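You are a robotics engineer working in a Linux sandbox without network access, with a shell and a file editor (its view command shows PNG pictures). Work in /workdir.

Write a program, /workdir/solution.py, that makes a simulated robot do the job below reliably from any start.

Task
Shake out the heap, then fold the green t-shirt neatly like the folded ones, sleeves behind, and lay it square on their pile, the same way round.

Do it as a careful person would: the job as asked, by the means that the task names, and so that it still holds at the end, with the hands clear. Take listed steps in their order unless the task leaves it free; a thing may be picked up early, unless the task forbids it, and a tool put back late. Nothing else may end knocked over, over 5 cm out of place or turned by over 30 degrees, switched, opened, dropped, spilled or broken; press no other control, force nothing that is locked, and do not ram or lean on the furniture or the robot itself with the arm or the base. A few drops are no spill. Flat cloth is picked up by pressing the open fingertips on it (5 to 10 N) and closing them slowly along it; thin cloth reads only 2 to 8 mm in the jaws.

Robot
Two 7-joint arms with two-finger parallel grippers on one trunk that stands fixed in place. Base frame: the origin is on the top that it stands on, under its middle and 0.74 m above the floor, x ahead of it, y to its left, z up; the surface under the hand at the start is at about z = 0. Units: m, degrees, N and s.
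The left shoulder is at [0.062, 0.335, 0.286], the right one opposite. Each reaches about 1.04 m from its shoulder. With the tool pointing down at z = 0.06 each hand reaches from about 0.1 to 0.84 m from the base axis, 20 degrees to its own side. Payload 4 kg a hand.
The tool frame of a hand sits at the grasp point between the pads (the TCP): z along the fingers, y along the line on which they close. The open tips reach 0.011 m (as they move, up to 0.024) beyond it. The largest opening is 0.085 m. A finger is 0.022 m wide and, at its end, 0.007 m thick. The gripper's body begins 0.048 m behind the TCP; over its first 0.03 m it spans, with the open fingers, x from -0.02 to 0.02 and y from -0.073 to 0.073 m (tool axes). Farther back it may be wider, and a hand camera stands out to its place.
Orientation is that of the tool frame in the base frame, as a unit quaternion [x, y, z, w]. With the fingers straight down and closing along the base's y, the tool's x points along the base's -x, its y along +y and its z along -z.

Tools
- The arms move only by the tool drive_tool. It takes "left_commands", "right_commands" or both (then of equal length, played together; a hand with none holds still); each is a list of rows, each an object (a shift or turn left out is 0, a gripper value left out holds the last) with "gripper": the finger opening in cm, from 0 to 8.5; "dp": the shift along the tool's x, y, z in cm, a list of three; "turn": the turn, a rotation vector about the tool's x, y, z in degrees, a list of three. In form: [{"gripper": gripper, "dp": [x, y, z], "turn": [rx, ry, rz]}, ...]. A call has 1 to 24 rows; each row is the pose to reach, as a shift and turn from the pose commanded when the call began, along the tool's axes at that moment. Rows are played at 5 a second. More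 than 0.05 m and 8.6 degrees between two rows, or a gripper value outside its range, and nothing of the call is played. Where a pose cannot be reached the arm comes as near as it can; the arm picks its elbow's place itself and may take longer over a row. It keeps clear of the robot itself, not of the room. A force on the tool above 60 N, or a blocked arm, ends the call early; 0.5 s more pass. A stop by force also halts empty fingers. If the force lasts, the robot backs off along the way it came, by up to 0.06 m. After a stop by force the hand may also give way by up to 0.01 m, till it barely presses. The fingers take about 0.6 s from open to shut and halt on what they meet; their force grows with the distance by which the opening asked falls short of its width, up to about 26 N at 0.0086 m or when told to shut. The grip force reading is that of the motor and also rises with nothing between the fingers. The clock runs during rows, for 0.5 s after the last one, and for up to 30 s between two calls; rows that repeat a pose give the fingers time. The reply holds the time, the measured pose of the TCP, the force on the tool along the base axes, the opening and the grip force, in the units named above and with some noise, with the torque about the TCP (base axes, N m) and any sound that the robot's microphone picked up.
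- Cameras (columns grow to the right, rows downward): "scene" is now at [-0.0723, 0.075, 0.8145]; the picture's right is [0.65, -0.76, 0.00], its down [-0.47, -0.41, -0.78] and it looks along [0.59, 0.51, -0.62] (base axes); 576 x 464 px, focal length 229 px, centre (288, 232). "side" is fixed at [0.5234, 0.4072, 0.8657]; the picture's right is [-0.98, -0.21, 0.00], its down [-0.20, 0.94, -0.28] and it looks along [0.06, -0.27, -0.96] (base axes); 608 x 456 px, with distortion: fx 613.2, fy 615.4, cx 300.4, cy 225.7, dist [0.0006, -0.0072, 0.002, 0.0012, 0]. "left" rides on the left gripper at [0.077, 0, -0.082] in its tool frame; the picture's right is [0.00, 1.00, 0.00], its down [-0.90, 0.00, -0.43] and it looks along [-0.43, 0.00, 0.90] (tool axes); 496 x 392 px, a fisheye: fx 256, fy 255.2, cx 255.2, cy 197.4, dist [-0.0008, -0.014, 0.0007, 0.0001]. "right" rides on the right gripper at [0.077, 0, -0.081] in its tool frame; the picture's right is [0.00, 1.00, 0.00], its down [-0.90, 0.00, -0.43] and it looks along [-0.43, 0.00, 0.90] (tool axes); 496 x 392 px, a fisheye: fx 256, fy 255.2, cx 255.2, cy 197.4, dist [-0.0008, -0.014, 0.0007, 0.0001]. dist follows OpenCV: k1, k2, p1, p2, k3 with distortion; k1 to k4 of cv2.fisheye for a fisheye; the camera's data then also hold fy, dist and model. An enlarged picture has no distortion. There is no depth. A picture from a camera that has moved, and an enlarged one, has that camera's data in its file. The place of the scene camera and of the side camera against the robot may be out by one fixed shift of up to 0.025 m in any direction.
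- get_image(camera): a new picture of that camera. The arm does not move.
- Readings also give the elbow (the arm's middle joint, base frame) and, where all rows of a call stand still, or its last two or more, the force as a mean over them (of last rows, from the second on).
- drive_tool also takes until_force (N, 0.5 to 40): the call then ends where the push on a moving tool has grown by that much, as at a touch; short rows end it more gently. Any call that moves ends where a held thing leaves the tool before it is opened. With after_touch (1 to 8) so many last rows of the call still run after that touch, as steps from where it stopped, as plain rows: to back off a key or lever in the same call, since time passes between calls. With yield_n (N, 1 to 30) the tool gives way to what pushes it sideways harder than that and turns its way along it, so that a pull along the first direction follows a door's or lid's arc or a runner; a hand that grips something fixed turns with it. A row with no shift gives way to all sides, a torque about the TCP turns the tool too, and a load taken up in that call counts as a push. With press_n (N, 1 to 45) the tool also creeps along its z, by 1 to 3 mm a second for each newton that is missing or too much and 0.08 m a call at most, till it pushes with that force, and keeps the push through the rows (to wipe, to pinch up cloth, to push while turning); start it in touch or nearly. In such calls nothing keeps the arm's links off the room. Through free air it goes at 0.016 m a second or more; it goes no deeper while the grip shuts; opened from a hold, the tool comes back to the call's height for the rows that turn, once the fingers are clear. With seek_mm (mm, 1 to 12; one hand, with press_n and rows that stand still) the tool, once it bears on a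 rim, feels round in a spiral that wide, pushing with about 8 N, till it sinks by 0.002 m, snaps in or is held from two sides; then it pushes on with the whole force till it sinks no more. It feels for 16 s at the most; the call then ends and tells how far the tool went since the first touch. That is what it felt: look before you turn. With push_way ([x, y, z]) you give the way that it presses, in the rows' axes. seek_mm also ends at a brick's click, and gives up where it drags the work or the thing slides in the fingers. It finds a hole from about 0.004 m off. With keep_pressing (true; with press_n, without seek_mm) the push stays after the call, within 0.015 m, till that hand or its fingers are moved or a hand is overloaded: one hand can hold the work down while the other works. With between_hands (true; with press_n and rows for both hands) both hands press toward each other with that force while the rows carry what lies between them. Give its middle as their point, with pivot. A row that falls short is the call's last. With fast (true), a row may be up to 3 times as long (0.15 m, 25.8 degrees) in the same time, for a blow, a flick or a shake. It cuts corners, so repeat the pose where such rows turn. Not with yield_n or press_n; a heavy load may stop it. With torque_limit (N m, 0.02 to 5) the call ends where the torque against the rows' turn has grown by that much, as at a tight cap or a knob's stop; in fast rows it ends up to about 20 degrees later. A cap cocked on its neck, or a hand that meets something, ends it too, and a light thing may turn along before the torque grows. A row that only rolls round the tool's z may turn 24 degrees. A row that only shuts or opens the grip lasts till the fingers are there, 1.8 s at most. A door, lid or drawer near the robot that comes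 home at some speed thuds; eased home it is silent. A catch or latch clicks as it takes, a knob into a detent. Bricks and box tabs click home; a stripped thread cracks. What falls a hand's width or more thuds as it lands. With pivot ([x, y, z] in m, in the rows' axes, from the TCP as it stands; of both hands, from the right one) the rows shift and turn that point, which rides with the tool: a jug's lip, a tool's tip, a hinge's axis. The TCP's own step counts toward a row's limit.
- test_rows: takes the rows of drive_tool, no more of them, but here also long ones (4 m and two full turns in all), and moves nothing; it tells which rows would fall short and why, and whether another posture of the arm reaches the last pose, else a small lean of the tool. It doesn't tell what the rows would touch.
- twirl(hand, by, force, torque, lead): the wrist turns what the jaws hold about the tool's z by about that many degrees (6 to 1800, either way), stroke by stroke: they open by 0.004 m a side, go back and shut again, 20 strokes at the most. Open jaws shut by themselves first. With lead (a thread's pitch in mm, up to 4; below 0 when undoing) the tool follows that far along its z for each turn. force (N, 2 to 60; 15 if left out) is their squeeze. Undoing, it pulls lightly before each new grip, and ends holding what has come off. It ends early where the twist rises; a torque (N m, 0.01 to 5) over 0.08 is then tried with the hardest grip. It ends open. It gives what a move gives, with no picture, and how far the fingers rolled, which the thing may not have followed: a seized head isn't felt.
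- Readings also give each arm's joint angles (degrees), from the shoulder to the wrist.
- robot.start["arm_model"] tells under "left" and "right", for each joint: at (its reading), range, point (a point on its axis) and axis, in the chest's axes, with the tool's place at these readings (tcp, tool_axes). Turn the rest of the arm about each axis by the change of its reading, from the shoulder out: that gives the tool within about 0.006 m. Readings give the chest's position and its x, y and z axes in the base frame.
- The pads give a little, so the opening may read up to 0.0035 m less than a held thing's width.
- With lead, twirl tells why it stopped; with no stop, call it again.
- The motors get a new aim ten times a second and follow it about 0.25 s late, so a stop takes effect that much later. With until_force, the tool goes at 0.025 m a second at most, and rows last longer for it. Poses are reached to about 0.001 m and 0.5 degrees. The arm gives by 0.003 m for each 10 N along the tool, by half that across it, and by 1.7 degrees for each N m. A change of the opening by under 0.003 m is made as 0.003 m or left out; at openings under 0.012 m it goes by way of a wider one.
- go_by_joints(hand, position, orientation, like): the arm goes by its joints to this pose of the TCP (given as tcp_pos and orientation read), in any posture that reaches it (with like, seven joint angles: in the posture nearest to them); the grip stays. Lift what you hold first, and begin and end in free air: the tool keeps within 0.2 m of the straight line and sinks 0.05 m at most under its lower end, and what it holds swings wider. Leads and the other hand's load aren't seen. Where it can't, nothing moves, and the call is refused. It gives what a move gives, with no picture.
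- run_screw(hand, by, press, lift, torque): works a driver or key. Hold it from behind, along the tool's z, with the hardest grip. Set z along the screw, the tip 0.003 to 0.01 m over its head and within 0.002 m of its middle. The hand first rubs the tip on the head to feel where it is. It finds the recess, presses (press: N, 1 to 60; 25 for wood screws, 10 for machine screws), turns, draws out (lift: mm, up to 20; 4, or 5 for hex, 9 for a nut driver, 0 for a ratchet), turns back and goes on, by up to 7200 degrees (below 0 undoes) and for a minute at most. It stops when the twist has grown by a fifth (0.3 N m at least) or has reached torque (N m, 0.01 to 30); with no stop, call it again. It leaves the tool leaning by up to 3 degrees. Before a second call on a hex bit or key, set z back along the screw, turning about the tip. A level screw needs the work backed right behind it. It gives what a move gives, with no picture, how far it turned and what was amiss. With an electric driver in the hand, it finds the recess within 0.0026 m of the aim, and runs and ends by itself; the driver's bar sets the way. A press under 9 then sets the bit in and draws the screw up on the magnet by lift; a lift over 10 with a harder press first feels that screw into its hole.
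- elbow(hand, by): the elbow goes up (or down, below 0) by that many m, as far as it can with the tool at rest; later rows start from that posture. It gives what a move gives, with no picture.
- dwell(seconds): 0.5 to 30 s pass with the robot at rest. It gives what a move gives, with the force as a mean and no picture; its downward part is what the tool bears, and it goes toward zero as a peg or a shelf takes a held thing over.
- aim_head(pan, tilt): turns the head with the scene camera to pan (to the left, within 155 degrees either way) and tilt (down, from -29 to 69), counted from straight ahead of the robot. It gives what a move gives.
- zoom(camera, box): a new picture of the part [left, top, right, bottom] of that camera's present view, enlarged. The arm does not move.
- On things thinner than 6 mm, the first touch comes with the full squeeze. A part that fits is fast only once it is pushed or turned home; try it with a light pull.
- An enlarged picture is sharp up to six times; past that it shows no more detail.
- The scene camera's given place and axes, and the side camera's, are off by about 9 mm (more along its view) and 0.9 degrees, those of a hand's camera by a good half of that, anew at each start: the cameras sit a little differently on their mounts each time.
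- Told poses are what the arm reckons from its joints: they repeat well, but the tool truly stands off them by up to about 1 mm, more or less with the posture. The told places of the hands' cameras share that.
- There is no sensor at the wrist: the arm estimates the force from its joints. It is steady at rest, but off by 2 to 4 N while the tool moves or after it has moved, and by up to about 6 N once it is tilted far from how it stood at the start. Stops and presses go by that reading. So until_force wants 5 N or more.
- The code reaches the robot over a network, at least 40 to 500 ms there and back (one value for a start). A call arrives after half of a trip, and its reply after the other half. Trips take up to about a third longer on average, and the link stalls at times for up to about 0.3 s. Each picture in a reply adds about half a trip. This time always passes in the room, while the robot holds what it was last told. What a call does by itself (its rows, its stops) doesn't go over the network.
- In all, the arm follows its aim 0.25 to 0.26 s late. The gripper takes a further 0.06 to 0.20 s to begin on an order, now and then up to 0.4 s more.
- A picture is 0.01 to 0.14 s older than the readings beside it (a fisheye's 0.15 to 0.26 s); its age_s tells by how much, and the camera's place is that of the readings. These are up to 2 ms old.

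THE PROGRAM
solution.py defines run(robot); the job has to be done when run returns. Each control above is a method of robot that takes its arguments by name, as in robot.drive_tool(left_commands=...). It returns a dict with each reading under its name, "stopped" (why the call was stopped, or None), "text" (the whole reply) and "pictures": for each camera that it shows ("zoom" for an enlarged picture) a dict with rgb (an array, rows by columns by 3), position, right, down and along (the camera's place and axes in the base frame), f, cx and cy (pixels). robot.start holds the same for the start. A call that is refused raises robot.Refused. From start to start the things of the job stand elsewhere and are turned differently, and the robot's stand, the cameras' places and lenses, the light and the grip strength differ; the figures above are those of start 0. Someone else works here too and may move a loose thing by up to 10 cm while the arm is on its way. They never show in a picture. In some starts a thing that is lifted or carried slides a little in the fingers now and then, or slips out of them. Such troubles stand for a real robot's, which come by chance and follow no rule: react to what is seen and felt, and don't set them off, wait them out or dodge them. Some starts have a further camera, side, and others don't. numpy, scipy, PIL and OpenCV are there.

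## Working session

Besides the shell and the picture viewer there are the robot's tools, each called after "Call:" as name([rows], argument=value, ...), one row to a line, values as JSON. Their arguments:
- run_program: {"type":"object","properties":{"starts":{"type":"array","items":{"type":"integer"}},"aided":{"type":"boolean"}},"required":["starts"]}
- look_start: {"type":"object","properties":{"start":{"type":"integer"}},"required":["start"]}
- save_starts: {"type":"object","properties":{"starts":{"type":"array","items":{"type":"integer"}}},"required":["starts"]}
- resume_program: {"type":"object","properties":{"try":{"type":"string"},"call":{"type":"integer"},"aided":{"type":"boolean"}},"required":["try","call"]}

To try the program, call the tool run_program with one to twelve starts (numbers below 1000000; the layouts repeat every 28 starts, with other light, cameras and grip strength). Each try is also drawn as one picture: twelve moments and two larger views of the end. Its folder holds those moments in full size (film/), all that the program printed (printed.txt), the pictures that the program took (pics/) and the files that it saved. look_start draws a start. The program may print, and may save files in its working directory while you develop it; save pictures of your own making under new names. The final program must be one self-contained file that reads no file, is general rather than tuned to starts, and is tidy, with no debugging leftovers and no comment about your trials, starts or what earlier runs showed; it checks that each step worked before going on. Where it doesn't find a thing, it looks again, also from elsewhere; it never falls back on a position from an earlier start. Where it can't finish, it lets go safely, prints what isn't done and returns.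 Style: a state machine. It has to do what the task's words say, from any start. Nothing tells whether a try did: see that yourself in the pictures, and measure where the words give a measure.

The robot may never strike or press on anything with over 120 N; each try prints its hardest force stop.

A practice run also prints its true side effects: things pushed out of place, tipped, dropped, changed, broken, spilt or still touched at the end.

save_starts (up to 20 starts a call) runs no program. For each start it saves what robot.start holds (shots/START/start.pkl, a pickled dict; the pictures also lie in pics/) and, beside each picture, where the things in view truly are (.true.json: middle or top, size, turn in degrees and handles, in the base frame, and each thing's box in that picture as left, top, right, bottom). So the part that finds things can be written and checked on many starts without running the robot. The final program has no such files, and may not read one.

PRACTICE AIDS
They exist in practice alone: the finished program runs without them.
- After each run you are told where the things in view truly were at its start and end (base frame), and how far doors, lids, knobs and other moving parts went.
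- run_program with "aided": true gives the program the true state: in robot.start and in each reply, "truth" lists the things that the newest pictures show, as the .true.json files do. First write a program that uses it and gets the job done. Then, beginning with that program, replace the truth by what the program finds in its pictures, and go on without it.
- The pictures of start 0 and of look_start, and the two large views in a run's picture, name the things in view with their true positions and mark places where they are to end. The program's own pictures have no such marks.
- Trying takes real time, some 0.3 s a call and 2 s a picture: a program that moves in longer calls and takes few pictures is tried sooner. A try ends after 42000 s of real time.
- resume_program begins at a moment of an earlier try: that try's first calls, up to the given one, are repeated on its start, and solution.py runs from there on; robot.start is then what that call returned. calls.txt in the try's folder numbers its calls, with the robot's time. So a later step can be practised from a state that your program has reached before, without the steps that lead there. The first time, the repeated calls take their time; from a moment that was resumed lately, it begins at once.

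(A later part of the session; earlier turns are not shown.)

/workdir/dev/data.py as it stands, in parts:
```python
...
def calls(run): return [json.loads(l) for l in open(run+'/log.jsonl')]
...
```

```bash
cd /workdir; for s in 0 7 24 8 9 14 11 2 1 27; do echo "=== $s $(grep START runs/011_start$s/debug.txt)"; sed -n '/STATE fold_sides/,$p' runs/011_start$s/debug.txt | grep -E -A1 "^(shift|centred|PACK|aimed)" | grep -vE "^(--|  #|headings|STATE|assign|LOOK|CARRY|FOLD|PILE|PLAN)" | cut -c1-175 | head -11; done; python3 - <<'EOF'
import sys; sys.path.insert(0,'dev')
from data import *
import collections
for s in (6,0,7,24):
    L=calls(f'runs/011_start{s}'); st=pickle=None
    print(s,[ (c['rep']['clock'],c['rep'][c['kw']['hand']+'_joint angles']) for c in L[:2]], round(sum(c['real'] for c in L)))
L=calls('runs/011_start24'); t=0
print([(c['name'][:2]+('P' if 'press_n' in c['kw'] else ''),round(c['real'])) for c in L])
EOF
```

```text
=== 0 START 0 deep 0.022 sweep 0.03 tilt 0
shift [ 0.017 -0.002] 0.406 edges [[-0.157 -0.159 -0.158 -0.156 -0.155 -0.164 -0.178 -0.177]
 [ 0.079  0.084  0.088  0.09   0.09   0.09   0.091  0.091]]
shift [-0.016 -0.001] -0.225 edges [[-0.084 -0.088 -0.091 -0.094 -0.095 -0.095 -0.094 -0.093]
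 [ 0.098  0.1    0.1    0.099  0.097  0.097  0.097  0.097]]
centred widths [0.185 0.19  0.192 0.193 0.191 0.192 0.19 ] -0.014 0.006
centred widths [0.196 0.196 0.197 0.197 0.196 0.196 0.194] 0.003 -0.0
PACK hem fold [0.423 0.044] 50.447 top [0.204 0.209 0.2   0.209 0.207] in pile [0.375 0.32 ] 88.438
=== 7 START 7 deep 0.029 sweep 0.0 tilt 35
shift [-0.017  0.   ] -1.247 edges [[-0.096 -0.099 -0.103 -0.104 -0.106 -0.105 -0.106 -0.105]
 [ 0.161  0.158  0.159  0.159  0.159  0.208  0.236  0.182]]
shift [ 0.004 -0.003] 0.701 edges [[-0.085 -0.092 -0.097 -0.099 -0.1   -0.101 -0.105 -0.106]
 [ 0.101  0.103  0.103  0.099  0.095  0.097  0.1    0.096]]
centred widths [0.19  0.198 0.199 0.195 0.198 0.204 0.202] -0.035 0.008
centred widths [0.2   0.199 0.202 0.204 0.206 0.205 0.2  ] 0.012 -0.0
PACK hem fold [ 0.403 -0.086] -38.096 top [0.197 0.204 0.203 0.21  0.206] in pile [0.165 0.275] 48.119
centred widths [0.189 0.202 0.208 0.201 0.205 0.208 0.204] -0.036 -0.002
PACK one hand flip on pile [0.543 0.317] 275.868 top [0.164 0.201 0.21  0.224 0.223] in pile [-0.001 -0.117] 2.083
aimed [0.543 0.302] 273.785 got [-0.001 -0.014] 2.083
centred widths [0.182 0.204 0.214 0.205 0.206 0.213 0.201] 0.003 -0.003
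=== 24 START 24 deep 0.029 sweep 0.0 tilt 0
shift [ 0.018 -0.002] 0.216 edges [[-0.153 -0.158 -0.159 -0.159 -0.16  -0.214 -0.24  -0.189]
 [ 0.099  0.1    0.099  0.097  0.095  0.093  0.092  0.093]]
shift [-0.015 -0.004] 0.034 edges [[-0.094 -0.093 -0.091 -0.09  -0.089 -0.09  -0.091 -0.091]
 [ 0.095  0.097  0.099  0.097  0.096  0.094  0.093  0.093]]
centred widths [0.19  0.191 0.188 0.185 0.184 0.185 0.183] -0.003 0.003
centred widths [0.193 0.191 0.188 0.185 0.184 0.181 0.18 ] 0.021 -0.001
PACK hem fold [0.405 0.099] 52.071 top [0.188 0.204 0.192 0.216 0.217] in pile [0.364 0.342] 97.534
centred widths [0.184 0.185 0.188 0.192 0.195 0.198 0.199] -0.034 -0.001
PACK table flip [0.618 0.367] 233.994 top [0.191 0.203 0.202 0.208 0.188] in pile [0.025 0.3  ] -80.543
aimed [0.59  0.336] 232.071 got [-0.003 -0.042] 1.923
centred widths [0.185 0.187 0.187 0.185 0.183 0.187 0.182] -0.031 0.0
=== 8 START 8 deep 0.022 sweep 0.03 tilt 0
shift [-0.018 -0.004] -1.074 edges [[-0.078 -0.084 -0.088 -0.091 -0.091 -0.091 -0.093 -0.091]
 [ 0.168  0.156  0.157  0.158  0.161  0.169  0.187  0.186]]
shift [ 0.006 -0.002] -0.27 edges [[-0.088 -0.091 -0.093 -0.093 -0.093 -0.092 -0.094 -0.093]
 [ 0.084  0.093  0.097  0.098  0.099  0.098  0.098  0.094]]
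centred widths [0.178 0.187 0.191 0.192 0.19  0.192 0.185] 0.003 0.001
centred widths [0.195 0.194 0.192 0.192 0.19  0.188 0.184] -0.014 0.001
PACK hem fold [ 0.424 -0.092] -40.034 top [0.211 0.211 0.203 0.208 0.206] in pile [0.152 0.274] 49.014
centred widths [0.184 0.194 0.203 0.209 0.21  0.21  0.206] 0.037 0.003
PACK one hand flip on pile [0.571 0.303] 268.813 top [0.204 0.201 0.208 0.201 0.211] in pile [-0.002 -0.119] -2.139
aimed [0.569 0.287] 270.952 got [-0.002 -0.016] -2.139
centred widths [0.184 0.192 0.201 0.206 0.209 0.211 0.208] -0.006 0.001
=== 9 START 9 deep 0.029 sweep 0.0 tilt 0
shift [-0.016 -0.001] -0.914 edges [[-0.102 -0.101 -0.1   -0.098 -0.095 -0.095 -0.094 -0.091]
 [ 0.163  0.158  0.158  0.158  0.159  0.175  0.201  0.172]]
shift [ 0.001 -0.004] -0.898 edges [[-0.084 -0.087 -0.089 -0.09  -0.091 -0.091 -0.092 -0.09 ]
 [ 0.105  0.108  0.106  0.104  0.101  0.101  0.103  0.101]]
centred widths [0.192 0.195 0.195 0.193 0.193 0.195 0.192] -0.014 0.01
centred widths [0.192 0.193 0.193 0.192 0.192 0.19  0.191] 0.008 0.001
PACK hem fold [ 0.391 -0.094] -46.608 top [0.202 0.208 0.204 0.197 0.187] in pile [0.205 0.276] 35.34
centred widths [0.174 0.194 0.204 0.201 0.183 0.179 0.168] -0.168 -0.002
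PACK one hand flip on pile [0.528 0.319] 287.65 top [0.186 0.218 0.233 0.222 0.178] in pile [ 0.012 -0.115] 9.598
aimed [0.541 0.309] 278.053 got [ 0.012 -0.012] 9.598
centred widths [0.168 0.196 0.202 0.197 0.19  0.179 0.166] -0.093 -0.001
=== 14 START 14 deep 0.029 sweep 0.03 tilt 0
shift [ 0.024 -0.001] 2.687 edges [[-0.151 -0.158 -0.158 -0.158 -0.157 -0.165 -0.185 -0.188]
 [ 0.063  0.077  0.079  0.085  0.089  0.092  0.096  0.097]]
shift [-0.015 -0.001] -0.037 edges [[-0.055 -0.074 -0.087 -0.092 -0.094 -0.095 -0.097 -0.097]
 [ 0.086  0.094  0.096  0.097  0.099  0.1    0.101  0.101]]
centred widths [0.154 0.177 0.187 0.193 0.195 0.198 0.198] -0.026 0.01
centred widths [0.198 0.198 0.2   0.2   0.201 0.199 0.197] -0.036 0.0
PACK hem fold [0.399 0.131] 52.862 top [0.187 0.209 0.197 0.204 0.184] in pile [0.325 0.403] 95.831
centred widths [0.167 0.183 0.19  0.194 0.193 0.194 0.188] -0.132 0.002
PACK one hand flip on pile [0.23  0.716] 324.58 top [0.228 0.236 0.217 0.194 0.196] in pile [ 0.012 -0.119] 7.549
aimed [0.25  0.713] 317.031 got [ 0.012 -0.016] 7.549
=== 11 START 11 deep 0.029 sweep 0.0 tilt 35
shift [0.013 0.003] -0.585 edges [[-0.154 -0.159 -0.159 -0.159 -0.158 -0.17  -0.189 -0.182]
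 [ 0.099  0.098  0.097  0.095  0.092  0.089  0.087  0.086]]
shift [-0.018 -0.   ] -1.025 edges [[-0.088 -0.094 -0.096 -0.097 -0.098 -0.096 -0.097 -0.094]
 [ 0.105  0.103  0.101  0.097  0.094  0.091  0.089  0.087]]
centred widths [0.195 0.197 0.196 0.193 0.188 0.186 0.18 ] -0.032 0.006
centred widths [0.187 0.187 0.186 0.185 0.183 0.184 0.187] -0.003 0.001
PACK hem fold [0.382 0.144] 52.82 top [0.195 0.2   0.189 0.21  0.201] in pile [0.287 0.4  ] 103.489
centred widths [0.178 0.18  0.185 0.189 0.194 0.197 0.197] -0.075 -0.001
PACK table flip [0.587 0.415] 237.113 top [0.197 0.205 0.201 0.21  0.2  ] in pile [-0.043  0.319] -72.217
aimed [0.564 0.383] 232.82 got [ 0.001 -0.039] 4.294
centred widths [0.142 0.164 0.174 0.182 0.19  0.195 0.195] -0.081 -0.001
=== 2 START 2 deep 0.022 sweep 0.0 tilt 35
shift [ 0.017 -0.001] 0.508 edges [[-0.159 -0.159 -0.157 -0.157 -0.157 -0.206 -0.24  -0.178]
 [ 0.088  0.091  0.095  0.097  0.099  0.099  0.101  0.1  ]]
shift [-0.022 -0.002] -2.681 edges [[-0.086 -0.091 -0.095 -0.099 -0.101 -0.103 -0.104 -0.103]
 [ 0.102  0.104  0.106  0.107  0.106  0.106  0.106  0.106]]
centred widths [0.19  0.198 0.204 0.207 0.208 0.211 0.208] -0.018 0.007
=== 1 START 1 deep 0.022 sweep 0.0 tilt 35
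shift [0.013 0.001] 0.573 edges [[-0.156 -0.16  -0.159 -0.159 -0.158 -0.207 -0.238 -0.181]
 [ 0.102  0.103  0.104  0.101  0.097  0.094  0.095  0.095]]
shift [-0.006 -0.001] 0.568 edges [[-0.102 -0.104 -0.103 -0.099 -0.097 -0.095 -0.095 -0.094]
 [ 0.093  0.098  0.099  0.099  0.097  0.094  0.095  0.096]]
centred widths [0.199 0.203 0.199 0.193 0.189 0.19  0.189] 0.012 -0.004
=== 27 START 27 deep 0.029 sweep 0.03 tilt 0
shift [ 0.016 -0.002] 1.996 edges [[-0.156 -0.158 -0.159 -0.157 -0.157 -0.193 -0.197 -0.192]
 [ 0.082  0.092  0.098  0.104  0.106  0.109  0.113  0.116]]
shift [-0.012 -0.   ] 0.301 edges [[-0.103 -0.103 -0.102 -0.1   -0.097 -0.094 -0.09  -0.079]
 [ 0.095  0.101  0.107  0.111  0.112  0.113  0.115  0.116]]
centred widths [0.2   0.207 0.211 0.21  0.207 0.204 0.193] 0.06 -0.005
6 [(8.0, [-1.1, -9.0, -6.1, 96.8, 0.8, 72.1, -5.3]), (16.1, [1.6, -8.9, -4.2, 96.8, 1.6, 72.3, -6.1])] 2038
0 [(7.6, [0.2, -9.0, -5.4, 96.7, 1.4, 72.3, -5.8]), (15.4, [1.8, -8.9, -4.2, 96.6, 1.8, 72.5, -6.3])] 4481
7 [(8.2, [-2.9, -9.0, -7.6, 96.7, 0.5, 72.3, -5.0]), (16.5, [0.4, -8.9, -5.0, 96.7, 1.1, 72.4, -5.5])] 4656
24 [(7.6, [0.5, -9.1, -4.8, 96.9, 1.1, 72.1, -5.5]), (15.3, [2.6, -9.1, -3.2, 96.9, 1.6, 72.1, -5.8])] 5973
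[('go', 26), ('go', 28), ('dr', 8), ('zo', 3), ('ai', 7), ('dr', 6), ('zo', 3), ('dr', 13), ('dr', 28), ('drP', 152), ('dr', 170), ('ge', 19), ('dr', 94), ('dr', 11), ('zo', 3), ('dr', 25), ('dr', 22), ('drP', 186), ('dr', 244), ('dr', 180), ('dr', 139), ('dr', 187), ('ge', 16), ('ge', 22), ('dr', 83), ('dr', 36), ('zo', 2), ('dr', 9), ('zo', 3), ('dr', 18), ('zo', 3), ('dr', 9), ('zo', 2), ('ai', 6), ('dr', 10), ('zo', 2), ('dr', 13), ('dr', 12), ('drP', 68), ('dr', 153), ('dr', 113), ('dr', 59), ('dr', 132), ('ge', 9), ('ge', 12), ('dr', 52), ('dr', 12), ('zo', 2), ('dr', 11), ('dr', 12), ('drP', 58), ('dr', 124), ('dr', 109), ('dr', 65), ('dr', 130), ('ge', 11), ('ge', 13), ('dr', 58), ('dr', 20), ('zo', 2), ('dr', 12), ('dr', 11), ('drP', 51), ('dr', 87), ('ge', 10), ('ge', 14), ('dr', 104), ('dr', 12), ('zo', 3), ('dr', 14), ('dr', 17), ('drP', 116), ('dr', 143), ('ge', 15), ('ge', 23), ('dr', 142), ('dr', 29), ('zo', 3), ('dr', 11), ('dr', 15), ('drP', 253), ('dr', 177), ('ge', 15), ('ge', 22), ('dr', 98), ('dr', 59), ('zo', 4), ('ai', 6), ('dr', 11), ('zo', 2), ('dr', 15), ('dr', 17), ('drP', 244), ('dr', 118), ('ge', 14), ('dr', 222), ('ge', 16), ('ge', 24), ('dr', 158), ('dr', 28), ('zo', 4), ('dr', 9), ('dr', 18), ('drP', 116), ('dr', 211), ('ge', 9), ('dr', 140), ('ge', 13), ('dr', 79), ('dr', 12), ('zo', 3)]
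```

```bash
cd /workdir; wc -l dev/*.py; cat dev/vis.py
```

```text
   191 dev/cloth.py
    46 dev/data.py
    12 dev/dry.py
   166 dev/exp3.py
   249 dev/exp4.py
    83 dev/fake.py
    30 dev/geo.py
     8 dev/jh.py
   153 dev/job.py
    24 dev/kin.py
    77 dev/lib0.py
    11 dev/m.py
    11 dev/mont.py
   230 dev/mot.py
   195 dev/mot_old.py
    11 dev/o1.py
    14 dev/o2.py
    37 dev/o3.py
    24 dev/o4.py
    20 dev/o5.py
    10 dev/o6.py
    97 dev/plan.py
     4 dev/sol_exp3.py
     9 dev/summ.py
    24 dev/t1.py
    25 dev/t2.py
    19 dev/t3.py
   202 dev/vis.py
    11 dev/why.py
     7 dev/zs.py
  2000 total
import itertools
import math
import numpy as np
import cv2
from scipy.spatial.transform import Rotation as Rot


def unit(deg):
    a = np.radians(deg)
    return np.stack([np.cos(a), np.sin(a)], -1)


def angle_of(v):
    return math.degrees(math.atan2(v[1], v[0]))


def wrap(deg):
    return (deg + 180.0) % 360.0 - 180.0


def turned(points, deg):
    c, s = unit(deg)
    return np.asarray(points, float) @ np.array([[c, s], [-s, c]])


class Grid:
    """A top-down raster of the base frame: columns run along x, rows along y."""

    def __init__(self, low, high, res):
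        self.low, self.res = np.array(low, float), res
        self.cols, self.rows = np.ceil((np.array(high) - self.low) / res).astype(int)
        self.xy = self.world(np.stack(np.meshgrid(np.arange(self.cols), np.arange(self.rows)), -1))

    @classmethod
    def around(cls, centre, half, res):
        return cls(np.array(centre[:2]) - half, np.array(centre[:2]) + half, res)

    def world(self, cells):
        return self.low + np.asarray(cells) * self.res

    def cells(self, xy):
        return (np.asarray(xy) - self.low) / self.res

    def read(self, image, xy):
        c = np.rint(self.cells(xy)).astype(int)
        return image[np.clip(c[..., 1], 0, self.rows - 1), np.clip(c[..., 0], 0, self.cols - 1)]

    def fill(self, *polygons):
        mask = np.zeros((self.rows, self.cols), np.uint8)
        for p in polygons:
            cv2.fillPoly(mask, [np.rint(self.cells(p) * 16).astype(np.int32)], 1, shift=4)
        return mask

    def depth(self, mask):
        """Distance to the mask's edge, above zero inside."""
        m = mask.astype(np.uint8)
        inner = cv2.distanceTransform(m, cv2.DIST_L2, 5)
        outer = cv2.distanceTransform(1 - m, cv2.DIST_L2, 5)
        return np.where(m > 0, inner - 0.5, 0.5 - outer) * self.res


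class View:
    """A picture with its camera; fix is a shift and a turn of the camera in its own axes."""

    def __init__(self, pic, fix=None):
        self.pic, self.rgb = pic, np.asarray(pic['rgb'])
        self.axes = Rot.from_matrix(np.array([pic['right'], pic['down'], pic['along']], float).T).as_matrix()
        self.at = np.array(pic['position'], float)
        if fix is not None:
            self.at = self.at + self.axes @ fix[:3]
            self.axes = self.axes @ Rot.from_rotvec(fix[3:]).as_matrix()
        self.focal = np.array([pic['f'], pic.get('fy', pic['f'])], float)
        self.centre = np.array([pic['cx'], pic['cy']], float) - 0.5
        self.fisheye = pic.get('model') == 'fisheye'

    def _bend(self, theta):
        k, t2 = self.pic['dist'], theta * theta
        return 1 + t2 * (k[0] + t2 * (k[1] + t2 * (k[2] + t2 * k[3])))

    def pixels(self, points):
        d = (np.asarray(points, float) - self.at) @ self.axes
        if self.fisheye:
            r = np.maximum(np.hypot(d[..., 0], d[..., 1]), 1e-9)
            theta = np.arctan2(r, d[..., 2])
            scale, seen = theta * self._bend(theta) / r, theta < 1.0
        else:
            scale, seen = 1 / np.maximum(d[..., 2], 1e-3), d[..., 2] > 0.02
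        return np.where(seen[..., None], self.centre + self.focal * d[..., :2] * scale[..., None], -1e4)

    def rays(self, pixels):
        """Unit rays through the pixels, in the camera's own axes."""
        q = (np.asarray(pixels, float) - self.centre) / self.focal
        r = np.maximum(np.linalg.norm(q, axis=-1, keepdims=True), 1e-9)
        theta = np.arctan(r)
        if self.fisheye:
            theta = r
            for _ in range(5):
                theta = r / self._bend(theta)
        return np.concatenate([q / r * np.sin(theta), np.cos(theta)], -1)

    def on_plane(self, pixels, z):
        d = self.rays(pixels) @ self.axes.T
        return self.at[:2] + d[..., :2] * (z - self.at[2]) / np.minimum(d[..., 2:], -1e-6)

    def top_down(self, grid, z=0.0):
        """The picture laid onto the plane at height z, and where it has anything to show."""
        uv = self.pixels(np.dstack([grid.xy, np.full(grid.xy.shape[:2], z)])).astype(np.float32)
        rows, cols = self.rgb.shape[:2]
        seen = (uv[..., 0] > 1) & (uv[..., 0] < cols - 2) & (uv[..., 1] > 1) & (uv[..., 1] < rows - 2)
        return cv2.remap(self.rgb, uv[..., 0], uv[..., 1], cv2.INTER_LINEAR), seen


def log_colour(rgb, blur=1.0):
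    return np.log(cv2.GaussianBlur(rgb.astype(np.float32), (0, 0), blur) + 8.0)


def green_mask(rgb, blur=0.8):
    c = log_colour(rgb, blur)
    return (c[..., 1] - c[..., 0] > 0.07) & (c[..., 1] - c[..., 2] > 0.03) & (rgb[..., 1] > 22)


def yellowness(rgb):
    c = log_colour(rgb)
    return c[..., 1] - 0.5 * (c[..., 0] + c[..., 2])


def warm_mask(rgb):
    c = log_colour(rgb)
    return (c[..., 0] - c[..., 2] > 0.25) & (rgb[..., 0] > 40)


def blobs(mask):
    count, labels, stats, _ = cv2.connectedComponentsWithStats(mask.astype(np.uint8))
    return [labels == i for i in sorted(range(1, count), key=lambda i: -stats[i, cv2.CC_STAT_AREA])[:4]]


def rectangle(centre, size, deg):
    return np.asarray(centre) + turned(np.array([[1, 1], [-1, 1], [-1, -1], [1, -1]]) * np.array(size) / 2, deg)


ROOM = Grid((-0.3, -1.0), (1.1, 1.0), 0.01)
TRAY_SIZE = (0.30, 0.25)


def find_tray(view):
    """The best dark frame round a lighter pile: (score, centre, direction of the long side)."""
    rgb, seen = view.top_down(ROOM, 0.015)
    tint = np.where(seen, yellowness(rgb), 0).astype(np.float32)
    kernel = Grid.around((0, 0), 0.225, ROOM.res)
    kernel = Grid(kernel.low + 0.005, -kernel.low, ROOM.res)
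    best = (-1.0, None, 0.0)
    for deg in range(0, 180, 6):
        def mean(centre, size):
            k = kernel.fill(rectangle(turned(centre, deg), size, deg)).astype(np.float32)
            return cv2.filter2D(tint, -1, k / k.sum())
        a, b = np.array(TRAY_SIZE) / 2 - 0.012
        sides = [mean((a, 0), (0.01, 2 * b)), mean((-a, 0), (0.01, 2 * b)),
                 mean((0, b), (2 * a, 0.01)), mean((0, -b), (2 * a, 0.01))]
        score = mean((0, 0), (0.19, 0.15)) - 0.5 * np.max(sides, 0) - 0.5 * np.mean(sides, 0)
        score[np.linalg.norm(ROOM.xy, axis=-1) > 1.0] = -1
        row, col = np.unravel_index(score.argmax(), score.shape)
        if score[row, col] > best[0]:
            best = (float(score[row, col]), ROOM.xy[row, col], float(deg))
    return best


def find_table(views, known, along):
    """The table as a rectangle that holds the robot's foot and the known points."""
    votes = np.zeros((ROOM.rows, ROOM.cols), np.float32)
    inner = ROOM.fill(cv2.convexHull(np.float32([(0, 0), *known]))[:, 0]) > 0
    for view in views:
        rgb, seen = view.top_down(ROOM)
        seen &= warm_mask(rgb)
        if (seen & inner).sum() > 100:
            tint = yellowness(rgb)
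            votes += seen * np.clip((tint - np.percentile(tint[seen & inner], 60) + 0.06) / 0.03, -1, 1)
    votes = np.where(inner, 1, np.clip(votes, -1, 1) - 0.1).astype(np.float32)
    local = Grid((0, -0.9), (1.1, 0.9), 0.01)
    middle, best = local.rows // 2, None
    ahead = along + 90 * round(wrap(angle_of(np.mean(known, 0)) - along) / 90)
    for deg in np.arange(ahead - 15, ahead + 15.1, 1.0):
        sums = ROOM.read(votes, turned(local.xy, deg)).cumsum(1)
        left, right = sums[middle:].cumsum(0), sums[middle - 1::-1].cumsum(0)
        total = left.max(0) + right.max(0)
        far = int(total.argmax())
        if best is None or total[far] > best[0]:
            best = (total[far], deg, far * 0.01, left[:, far].argmax() * 0.01, -0.01 - right[:, far].argmax() * 0.01)
    _, deg, far, left, right = best
    cut = 0.07
    return turned([(-0.3, left), (far - cut, left), (far, left - cut), (far, right + cut), (far - cut, right), (-0.3, right)], deg)


def find_green(views):
    """Where the largest green patch within reach lies, roughly."""
    found = []
    for view in views:
        rgb, seen = view.top_down(ROOM, 0.03)
        near = (np.linalg.norm(ROOM.xy, axis=-1) < 1.0) & (ROOM.xy[..., 0] > -0.1)
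        for blob in blobs(green_mask(rgb, 0.5) & seen & near)[:1]:
            if blob.sum() * ROOM.res ** 2 > 0.004:
                found.append(ROOM.xy[blob].mean(0))
    return np.median(found, 0) if found else None
```

```bash
cd /workdir; cat dev/cloth.py
```

```text
from vis import *
from scipy.ndimage import gaussian_filter1d, map_coordinates
from scipy.optimize import least_squares
from scipy.spatial import cKDTree

BODY_WIDTH, BODY_LENGTH = 0.322, 0.438
PILE_SIZE, PILE_TOP = (0.186, 0.226), 0.048


class Frame:
    """Axes on the table: y runs in the direction `up`, x to the right of it."""

    def __init__(self, origin, up):
        self.origin, self.up = np.asarray(origin, float)[:2], float(up)

    def world(self, local):
        return self.origin + turned(local, self.up - 90)

    def local(self, world):
        return turned(np.asarray(world)[..., :2] - self.origin, 90 - self.up)

    def moved(self, x=0.0, y=0.0, turn=0.0):
        return Frame(self.world((x, y)), self.up + turn)


def trace(corners, step=0.01):
    """Evenly spaced points along a broken line."""
    corners = np.asarray(corners, float)
    run = np.append(0, np.linalg.norm(np.diff(corners, axis=0), axis=1).cumsum())
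    at = np.linspace(0, run[-1], int(run[-1] / step) + 1)
    return np.column_stack([np.interp(at, run, corners[:, k]) for k in (0, 1)])


def mirrored(half):
    half = np.asarray(half, float)
    return np.vstack([half[::-1] * [-1, 1], half])


HEM_LINE = trace(mirrored([(0, 0), (BODY_WIDTH / 2, 0.004), (BODY_WIDTH / 2 - 0.004, 0.2)]))
NECK_LINE = trace(mirrored([(0, -0.011), (0.03, -0.008), (0.052, 0), (0.064, -0.014), (0.09, -0.025)]), 0.004)
PILE_LINE = trace(mirrored([(0, -0.113), (0.084, -0.108), (0.091, 0.02), (0.09, 0.089), (0.064, 0.098),
                            (0.051, 0.111), (0.03, 0.102), (0, 0.099)]), 0.005)


def rim_of(mask):
    contours, _ = cv2.findContours(mask.astype(np.uint8), cv2.RETR_EXTERNAL, cv2.CHAIN_APPROX_NONE)
    return max(contours, key=cv2.contourArea)[:, 0].astype(float) if contours else np.zeros((0, 2))


class Outline:
    """The silhouette of one thing, seen from above."""

    def __init__(self, view, grid, mask, seen):
        self.view, self.grid = view, grid
        self.points = grid.world(rim_of(mask))
        mask = grid.fill(self.points) if len(self.points) else np.zeros_like(mask)
        self.field = cv2.GaussianBlur(grid.depth(mask).astype(np.float32), (0, 0), 1.0)
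        self.area = mask.sum() * grid.res ** 2
        self.centre = grid.xy[mask > 0].mean(0) if self.area else grid.xy.mean((0, 1))
        inside = cv2.erode(seen.astype(np.uint8), np.ones((5, 5)), borderValue=0)
        self.whole = self.area > 0.004 and (grid.read(inside, self.points) == 0).sum() < 8

    @classmethod
    def of_shirt(cls, view, centre, z):
        grid = Grid.around(centre, 0.44, 0.002)
        rgb, seen = view.top_down(grid, z)
        mask = cv2.morphologyEx((green_mask(rgb, 0.6) & seen).astype(np.uint8), cv2.MORPH_OPEN, np.ones((2, 2)))
        return cls(view, grid, mask, seen)

    def depth(self, xy):
        cells = self.grid.cells(xy)
        return map_coordinates(self.field, [cells[..., 1], cells[..., 0]], order=1, mode='nearest')

    def match(self, frame, line, slack=0.006):
        """The share of a line that runs along the outline."""
        return float(np.mean(np.exp(-0.5 * (self.depth(frame.world(line)) / slack) ** 2)))

    def settle(self, frame, line, slack=0.005):
        """Move the frame till the line lies on the outline."""
        def off(p):
            return self.depth(frame.moved(p[0], p[1], p[2] * 300).world(line))
        p = least_squares(off, np.zeros(3), loss='cauchy', f_scale=slack, diff_step=None, x_scale=0.01, max_nfev=30).x
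        return frame.moved(p[0], p[1], p[2] * 300)

    def seek(self, line, anchor, facing, slack):
        """The frame in which the line fits best; its point `anchor` faces the outside in the direction `facing`."""
        smooth = gaussian_filter1d(self.points, 12, axis=0, mode='wrap')
        along = np.roll(smooth, -1, 0) - np.roll(smooth, 1, 0)
        frames = [Frame(p, angle_of(t) + 180 - facing).moved(*-np.array(anchor)) for p, t in zip(self.points[::4], along[::4])]
        frames.sort(key=lambda f: -self.match(f, line, 2 * slack))
        return max((self.settle(f, line, slack) for f in frames[:16]), key=lambda f: self.match(f, line, slack))

    def edge(self, frame, axis, sign, low, high):
        """Where the outline ends along one axis of the frame, between two values of the other."""
        local = frame.local(self.points)
        steps = np.linspace(low, high, max(3, int((high - low) / 0.005)))
        near = np.abs(local[:, 1 - axis] - steps[:, None]) < 0.003
        return sign * float(np.median(np.where(near, sign * local[:, axis], -1).max(1)))

    def tips(self):
        """Pairs of far-apart corners that stick out, the best first: (point, outward direction) twice."""
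        points = self.points[::2]
        ring = 0.035 * unit(np.arange(0, 360, 10))
        inside = self.depth(points[:, None] + ring) > 0
        sharp = 1 - inside.mean(1)
        outward = np.degrees(np.arctan2(*(-(inside[..., None] * ring).sum(1)).T[::-1]))
        picks = []
        for k in np.argsort(-sharp - 0.3 * np.linalg.norm(points - self.centre, axis=1)):
            if sharp[k] > 0.56 and all(np.linalg.norm(points[k] - points[j]) > 0.04 for j in picks):
                picks.append(k)
        pairs = [(a, b) for a in picks for b in picks if a < b]
        pairs.sort(key=lambda p: -np.linalg.norm(points[p[0]] - points[p[1]]) - 0.3 * (sharp[p[0]] + sharp[p[1]]))
        return [[(points[k], outward[k]) for k in pair] for pair in pairs]


def collar_mark(view, neck, z):
    """How plainly the deep arc of a front neckline shows below the neck; a plain back gives about 2."""
    res = 0.001
    local = Grid((-0.09, -0.1), (0.09, 0.0), res)
    uv = view.pixels(np.dstack([neck.world(local.xy), np.full(local.xy.shape[:2], z)])).astype(np.float32)
    grey = np.log(cv2.remap(view.rgb.astype(np.float32).sum(2), uv[..., 0], uv[..., 1], cv2.INTER_LINEAR) + 20)
    dark = cv2.GaussianBlur(grey, (0, 0), 4.0) - cv2.GaussianBlur(grey, (0, 0), 1.0)
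    dark = np.clip(dark / (1.48 * np.median(np.abs(dark[:60])) + 1e-4), -3, 3)
    arc = unit(np.linspace(205, 335, 60))
    best = 0.0
    for shift in np.arange(-0.012, 0.0121, 0.002):
        for wide in np.arange(0.036, 0.0581, 0.002):
            deep = np.arange(0.036, 0.0661, 0.001)[:, None, None]
            inner = arc * np.dstack([np.full_like(deep, wide), deep]) + [shift, 0]
            score = local.read(dark, inner).mean(1) + local.read(dark, inner + 0.0135 * arc).mean(1)
            best = max(best, score.max())
    return float(best)


class Shirt:
    """What an outline tells of the shirt: its hem and, if it lies open, its neck."""

    def __init__(self, outline):
        self.outline = outline
        self.hem = outline.seek(HEM_LINE, (0, 0), -90, 0.008)
        self.hem_fit = outline.match(self.hem, HEM_LINE, 0.01)
        top = outline.edge(self.hem, 1, 1, -0.06, 0.06)
        necks = [outline.settle(self.hem.moved(x, top + 0.008), NECK_LINE, 0.003) for x in (-0.04, -0.02, 0, 0.02, 0.04)]
        self.neck = max(necks, key=lambda f: outline.match(f, NECK_LINE, 0.003))
        self.neck_fit = outline.match(self.neck, NECK_LINE, 0.005)
        self.axis = Frame(self.hem.origin, angle_of(self.neck.origin - self.hem.origin))
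        self.length = self.axis.local(self.neck.origin)[1]

    def sleeve(self, side):
        """The outermost upper point of a sleeve, in the shirt's axes."""
        local = self.axis.local(self.outline.points)
        local = local[(local[:, 1] > self.length - 0.2) & (local[:, 1] < self.length - 0.04)]
        return local[(side * local[:, 0] + 0.25 * local[:, 1]).argmax()]


def find_pile(view, centre):
    """The top shirt of the pile: its frame, y toward the collar, and how well its outline fits."""
    grid = Grid.around(centre, 0.3, 0.002)
    rgb, seen = view.top_down(grid, PILE_TOP - 0.008)
    tint = np.where(green_mask(rgb), 0, yellowness(rgb))
    middle = np.median(tint[np.linalg.norm(grid.xy - centre, axis=-1) < 0.05])
    best = (0.0, None)
    for share in (0.8, 0.65, 0.5, 0.35):
        mask = cv2.morphologyEx(((tint > share * middle) & seen).astype(np.uint8), cv2.MORPH_OPEN, np.ones((3, 3)))
        for blob in blobs(mask):
            outline = Outline(view, grid, blob, seen)
            if 0.028 < outline.area < 0.048:
                frame = outline.seek(PILE_LINE, (0, -0.113), -90, 0.003)
                best = max(best, (outline.match(frame, PILE_LINE, 0.004), frame), key=lambda b: b[0])
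    return best


def camera_fix(pics, z):
    """The shift and turn of a hand's camera under which its pictures of the flat shirt agree."""
    rims = [gaussian_filter1d(rim_of(green_mask(np.asarray(p['rgb']))), 2, axis=0, mode='wrap') for p in pics]
    usual = np.array([0.004] * 3 + [0.006] * 3)

    def misfit(fix):
        curves = [View(p, fix * usual).on_plane(rim, z) for p, rim in zip(pics, rims)]
        gaps = []
        for curve, other in zip(curves, curves[1:] + curves[:1]):
            near = cKDTree(other).query(curve[::8])[1]
            along = np.roll(other, -2, 0)[near] - np.roll(other, 2, 0)[near]
            gap = curve[::8] - other[near]
            gaps.append((gap[:, 0] * along[:, 1] - gap[:, 1] * along[:, 0]) / (np.linalg.norm(along, axis=1) + 1e-9))
        return np.concatenate([*gaps, 0.0015 * fix, 0.0015 * fix, 0.0015 * fix])

    fix = np.zeros(6)
    for slack in (0.006, 0.0015):
        fix = least_squares(misfit, fix, loss='cauchy', f_scale=slack, max_nfev=25).x
    return fix * usual
```

```bash
cd /workdir; cat dev/mot.py
```

```text
import time, json  #DBG
from cloth import *

HANDS = ('left', 'right')
SIDE = {'left': 1.0, 'right': -1.0}
OTHER = {'left': 'right', 'right': 'left'}
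UPPER_ARM, FOREARM, HAND_LENGTH, TCP_TO_TIP = 0.421, 0.314, 0.333, 0.024
FINGERS_DOWN = Rot.from_quat([1, 0, 0, 0])


class Failed(Exception):
    """A step did not do what it should."""


def shoulder(hand):
    return np.array([0.06, 0.33 * SIDE[hand]])


def bearing(hand, xy):
    return angle_of(np.asarray(xy)[:2] - shoulder(hand))


def norm(v):
    return np.linalg.norm(v, axis=-1)


def pose(xy, z, heading, lean=(0.0, 0.0), grip=np.nan):
    """Place of the fingertips, direction of the tool's x, lean of the fingers from the vertical, opening."""
    return np.array([xy[0], xy[1], z, heading, lean[0], lean[1], grip], float)


def shifted(p, xy=(0.0, 0.0), z=0.0, grip=np.nan):
    return pose(p[:2] + xy, p[2] + z, p[3], p[4:6], grip)


def orientation(p):
    return Rot.from_rotvec([p[5], -p[4], 0], degrees=True) * Rot.from_euler('z', p[3], degrees=True) * FINGERS_DOWN


def tcp_of(p):
    return p[:3] - orientation(p).apply([0, 0, TCP_TO_TIP])


def reach_margin(hand, xy, z, lean):
    """How much room the arm has with its fingertips at this place and lean."""
    lean = np.radians(lean)
    tilt = norm(lean)
    wrist = np.asarray(xy) - HAND_LENGTH * lean * np.sinc(tilt / np.pi)[..., None]
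    r, h = norm(wrist - shoulder(hand)), z + HAND_LENGTH * np.cos(tilt) - 0.286
    d = np.hypot(r, h)
    bend = np.arccos(np.clip((FOREARM ** 2 + d * d - UPPER_ARM ** 2) / (2 * FOREARM * d), -1, 1))
    outward = (lean * (wrist - shoulder(hand))).sum(-1) / (r + 1e-9)
    flex = np.degrees(np.arctan2(h, r) - bend - outward) + 90
    body = np.minimum.reduce([np.minimum(norm(p) - 0.17, norm(p - shoulder(OTHER[hand])) - 0.22) for p in (wrist, xy + 0 * wrist)])
    ahead = ((wrist - shoulder(hand)) * (xy - shoulder(hand))).sum(-1) / (norm(xy - shoulder(hand)) + 1e-9)
    return np.minimum.reduce([0.727 - d, d - 0.25, ahead - 0.17, (114 - flex) * 0.004, body])


def radial_leans(hand, xy, least, most):
    away = np.asarray(xy) - shoulder(hand)
    away = away / (norm(away)[..., None] + 1e-9)
    return np.multiply.outer(sorted(np.arange(least, most + 1, 2.0), key=abs), away)


def can_reach(hand, xy, z, most):
    return reach_margin(hand, xy, z, radial_leans(hand, xy, 0, most)).max(0)


def within_reach(hand, xy, z, heading, lean=(0.0, 0.0), grip=np.nan, most=56):
    """The pose, leaning no more away from the shoulder than the arm's reach asks for."""
    leans = radial_leans(hand, xy, -16, most) + lean
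    room = np.minimum(reach_margin(hand, xy, z, leans), 0.012) - 0.0001 * np.arange(len(leans))
    return pose(xy, z, heading, leans[room.argmax()], grip)


def arms_apart(left, right):
    """The room between the two arms, seen from above; below zero where they would meet or cross."""
    gaps, crosses = [], []
    for hand, own, other in (('left', left, right), ('right', right, left)):
        arm, to = own - shoulder(hand), other - shoulder(hand)
        share = np.clip((arm * to).sum(-1) / (arm * arm).sum(-1), 0, 1)
        gaps.append(norm(to - share[..., None] * arm))
        crosses.append(SIDE[hand] * (arm[..., 0] * to[..., 1] - arm[..., 1] * to[..., 0]) > 0)
    return np.where(crosses[0] & crosses[1], -1, 1) * np.minimum(*gaps) - 0.1


class Rig:
    """The robot's arms and cameras."""

    def __init__(self, robot):
        self.robot, self.last = robot, robot.start
        self.heading = {h: 0.0 for h in HANDS}
        self.fix, self.mount = {}, {}
        for h in HANDS:
            view, tool = View(robot.start['pictures'][h]), self.turn_of(h).as_matrix()
            self.mount[h] = (tool.T @ (view.at - self.tcp(h)), tool.T @ view.axes, view.pic)
        self.n = 0; self.things = {}; self.note(robot.start)  #DBG

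    def note(self, reply):  #DBG
        t = reply.get('truth'); t = t.get('things') if isinstance(t, dict) else t  #DBG
        for x in t or []: self.things[x['name']] = x  #DBG

    def log(self, *a):  #DBG
        with open('debug.txt', 'a') as f, np.printoptions(precision=3, suppress=True, linewidth=200, legacy='1.25'): print(*[round(float(x), 3) if isinstance(x, (float, np.floating)) else x for x in a], file=f)  #DBG

    def call(self, name, **args):
        t = time.time()  #DBG
        try:
            reply = getattr(self.robot, name)(**args)
        except self.robot.Refused as refusal:
            raise Failed(f'{name} was refused: {refusal}') from None
        if 'left_tcp_pos' in reply:
            self.last = reply
        self.n += 1; self.note(reply)  #DBG
        with open('log.jsonl', 'a') as f: f.write(json.dumps({'n': self.n, 'name': name, 'kw': args, 'real': time.time() - t, 'rep': {k: v for k, v in reply.items() if k != 'pictures'}}, default=str) + '\n')  #DBG
        self.log('  #%d %s real %.0f clock %s %s' % (self.n, name, time.time() - t, reply.get('clock'), reply.get('stopped') or ''), {k: v for k, v in args.items() if 'commands' not in k and name == 'drive_tool'} or '', reply['text'] if name == 'test_rows' else '')  #DBG
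        if name == 'drive_tool': [self.log('       ', h[0], len(args[h + '_commands']), reply[h + '_tcp_pos'], 'F', reply[h + '_force'], 'w', reply[h + '_grip_width'], reply[h + '_finger_force'], [int(a) for a in reply[h + '_joint angles']]) for h in HANDS if h + '_commands' in args]  #DBG
        return reply

    def tcp(self, hand):
        return np.array(self.last[hand + '_tcp_pos'], float)

    def turn_of(self, hand):
        return Rot.from_quat(self.last[hand + '_orientation'])

    def opening(self, hand):
        return self.last[hand + '_grip_width']

    def pose(self, hand):
        turn = self.turn_of(hand)
        z = turn.apply([0, 0, 1])
        lean = math.degrees(math.acos(np.clip(-z[2], -1, 1))) * unit(angle_of(z))
        x = (Rot.from_rotvec([-lean[1], lean[0], 0], degrees=True) * turn).apply([1, 0, 0])
        self.heading[hand] += wrap(angle_of(x) - self.heading[hand])
        tip = self.tcp(hand) + TCP_TO_TIP * z
        return pose(tip, tip[2], self.heading[hand], lean)

    def settle_posture(self, hand, goal):
        """Go to a pose by the joints, elbow up and the last joint well inside its range."""
        side, az = SIDE[hand], bearing(hand, goal)
        like = [-az * side, 25, 0, 85, 0, 70, wrap(az - goal[3]) * side]
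        self.call('go_by_joints', hand=hand, position=tcp_of(goal).tolist(),
                  orientation=orientation(goal).as_quat().tolist(), like=[float(a) for a in like])
        self.heading[hand] = goal[3]

    def commands(self, rows):
        """The arguments that take each hand through its poses."""
        args = {}
        for hand, poses in rows.items():
            back, origin = self.turn_of(hand).inv(), self.tcp(hand)
            args[hand + '_commands'] = [
                {'dp': (back.apply(tcp_of(p) - origin) * 100).tolist(),
                 'turn': (back * orientation(p)).as_rotvec(degrees=True).tolist(),
                 **({} if np.isnan(p[6]) else {'gripper': float(p[6] * 100)})} for p in poses]
        return args

    def play(self, rows, **options):
        """Play equally long lists of poses, one for each row; returns why it stopped, if it did."""
        count = len(next(iter(rows.values())))
        size = math.ceil(count / math.ceil(count / 24))
        for first in range(0, count, size):
            part = {h: poses[first:first + size] for h, poses in rows.items()}
            stopped = self.call('drive_tool', **self.commands(part), **options)['stopped']
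            for hand, poses in part.items():
                self.heading[hand] = min(poses, key=lambda p: (orientation(p).inv() * self.turn_of(hand)).magnitude()
                                         + norm(tcp_of(p) - self.tcp(hand)))[3]
                if norm(self.tcp(hand) - tcp_of(poses[-1])) > 0.015 and 'press_n' not in options:
                    stopped = stopped or f'the {hand} arm fell short'
            if stopped:
                return stopped
        return None

    def rows(self, goals, speed, rest=0):
        """Rows that take the hands through their goals together, at this speed in m/s."""
        goals = {h: np.atleast_2d(g) for h, g in goals.items()}
        now = {h: self.pose(h) for h in goals}
        rows = {h: [] for h in goals}
        step, turn = speed / 5, 22.0 if speed > 0.23 else 7.6
        for k in range(max(len(g) for g in goals.values())):
            aim = {h: g[min(k, len(g) - 1)] for h, g in goals.items()}
            count = max(max(norm(aim[h][:3] - now[h][:3]) / step, norm(aim[h][3:6] - now[h][3:6]) / turn, 0.5) for h in goals)
            for share in np.linspace(0, 1, math.ceil(count) + 1)[1:]:
                for h in goals:
                    rows[h].append(np.append(now[h][:6] + share * (aim[h][:6] - now[h][:6]), aim[h][6]))
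            now = aim
        return {h: r + r[-1:] * rest for h, r in rows.items()}

    def move(self, goals, speed=0.22, rest=0):
        stopped = self.play(self.rows(goals, speed, rest), **({'fast': True} if speed > 0.23 else {}))
        if stopped:
            raise Failed(stopped)

    def travel(self, goals, clearance):
        """Take empty hands to their goals, rising to this height first."""
        paths = {}
        for hand, goal in goals.items():
            p = self.pose(hand)
            up = p if p[2] >= clearance else within_reach(hand, p[:2], clearance, p[3])
            between = [up + share * (goal - up) for share in (0.33, 0.67)]
            paths[hand] = [up, *[within_reach(hand, b[:2], b[2], b[3], b[4:6]) for b in between], goal]
        self.move(paths, 0.5, rest=1)

    def picture(self, camera):
        return View(self.call('get_image', camera=camera)['pictures'][camera], self.fix.get(camera))

    def close_up(self, hand, centre, half):
        """An enlarged picture of a round patch of the table."""
        offset, axes, pic = self.mount[hand]
        tool = self.turn_of(hand).as_matrix()
        right, down, along = (tool @ axes).T
        view = View({**pic, 'position': self.tcp(hand) + tool @ offset, 'right': right, 'down': down, 'along': along})
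        rim = np.asarray(centre)[:2] + half * unit(np.arange(0, 360, 30))
        uv = view.pixels(np.column_stack([rim, np.full(len(rim), 0.02)]))
        size = view.rgb.shape[1::-1]
        box = np.clip([uv.min(0), uv.max(0)], 0, size).ravel().round().astype(int).tolist()
        return View(self.call('zoom', camera=hand, box=box)['pictures']['zoom'], self.fix.get(hand))

    def view_pose(self, hand, target, height, rolls=(0, 50, -50, 100, -100), aside=(0.0, 0.0)):
        """A pose from which the hand's camera looks as steeply as it can on the target, clear of the fingers."""
        az, options = bearing(hand, target), []
        eye_in_tool = self.mount[hand][0] - [0, 0, TCP_TO_TIP]
        for slant in np.arange(-30, 46, 3):
            eye = target[:2] + aside - height * math.tan(math.radians(slant)) * unit(az)
            ray = math.degrees(math.atan2(norm(target[:2] - eye), height)) * unit(angle_of(target[:2] - eye))
            for roll in rolls:
                p = pose((0, 0), 0, az + roll, ray + 7 * unit(az + roll), 0.085)
                p[:3] = np.append(eye, height) - orientation(p).apply(eye_in_tool)
                room = min(reach_margin(hand, p[:2], p[2], p[4:6]), 0.015)
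                options.append((abs(slant) + 0.05 * abs(roll) - 3000 * room, p))
        return min(options, key=lambda o: o[0])[1]
```

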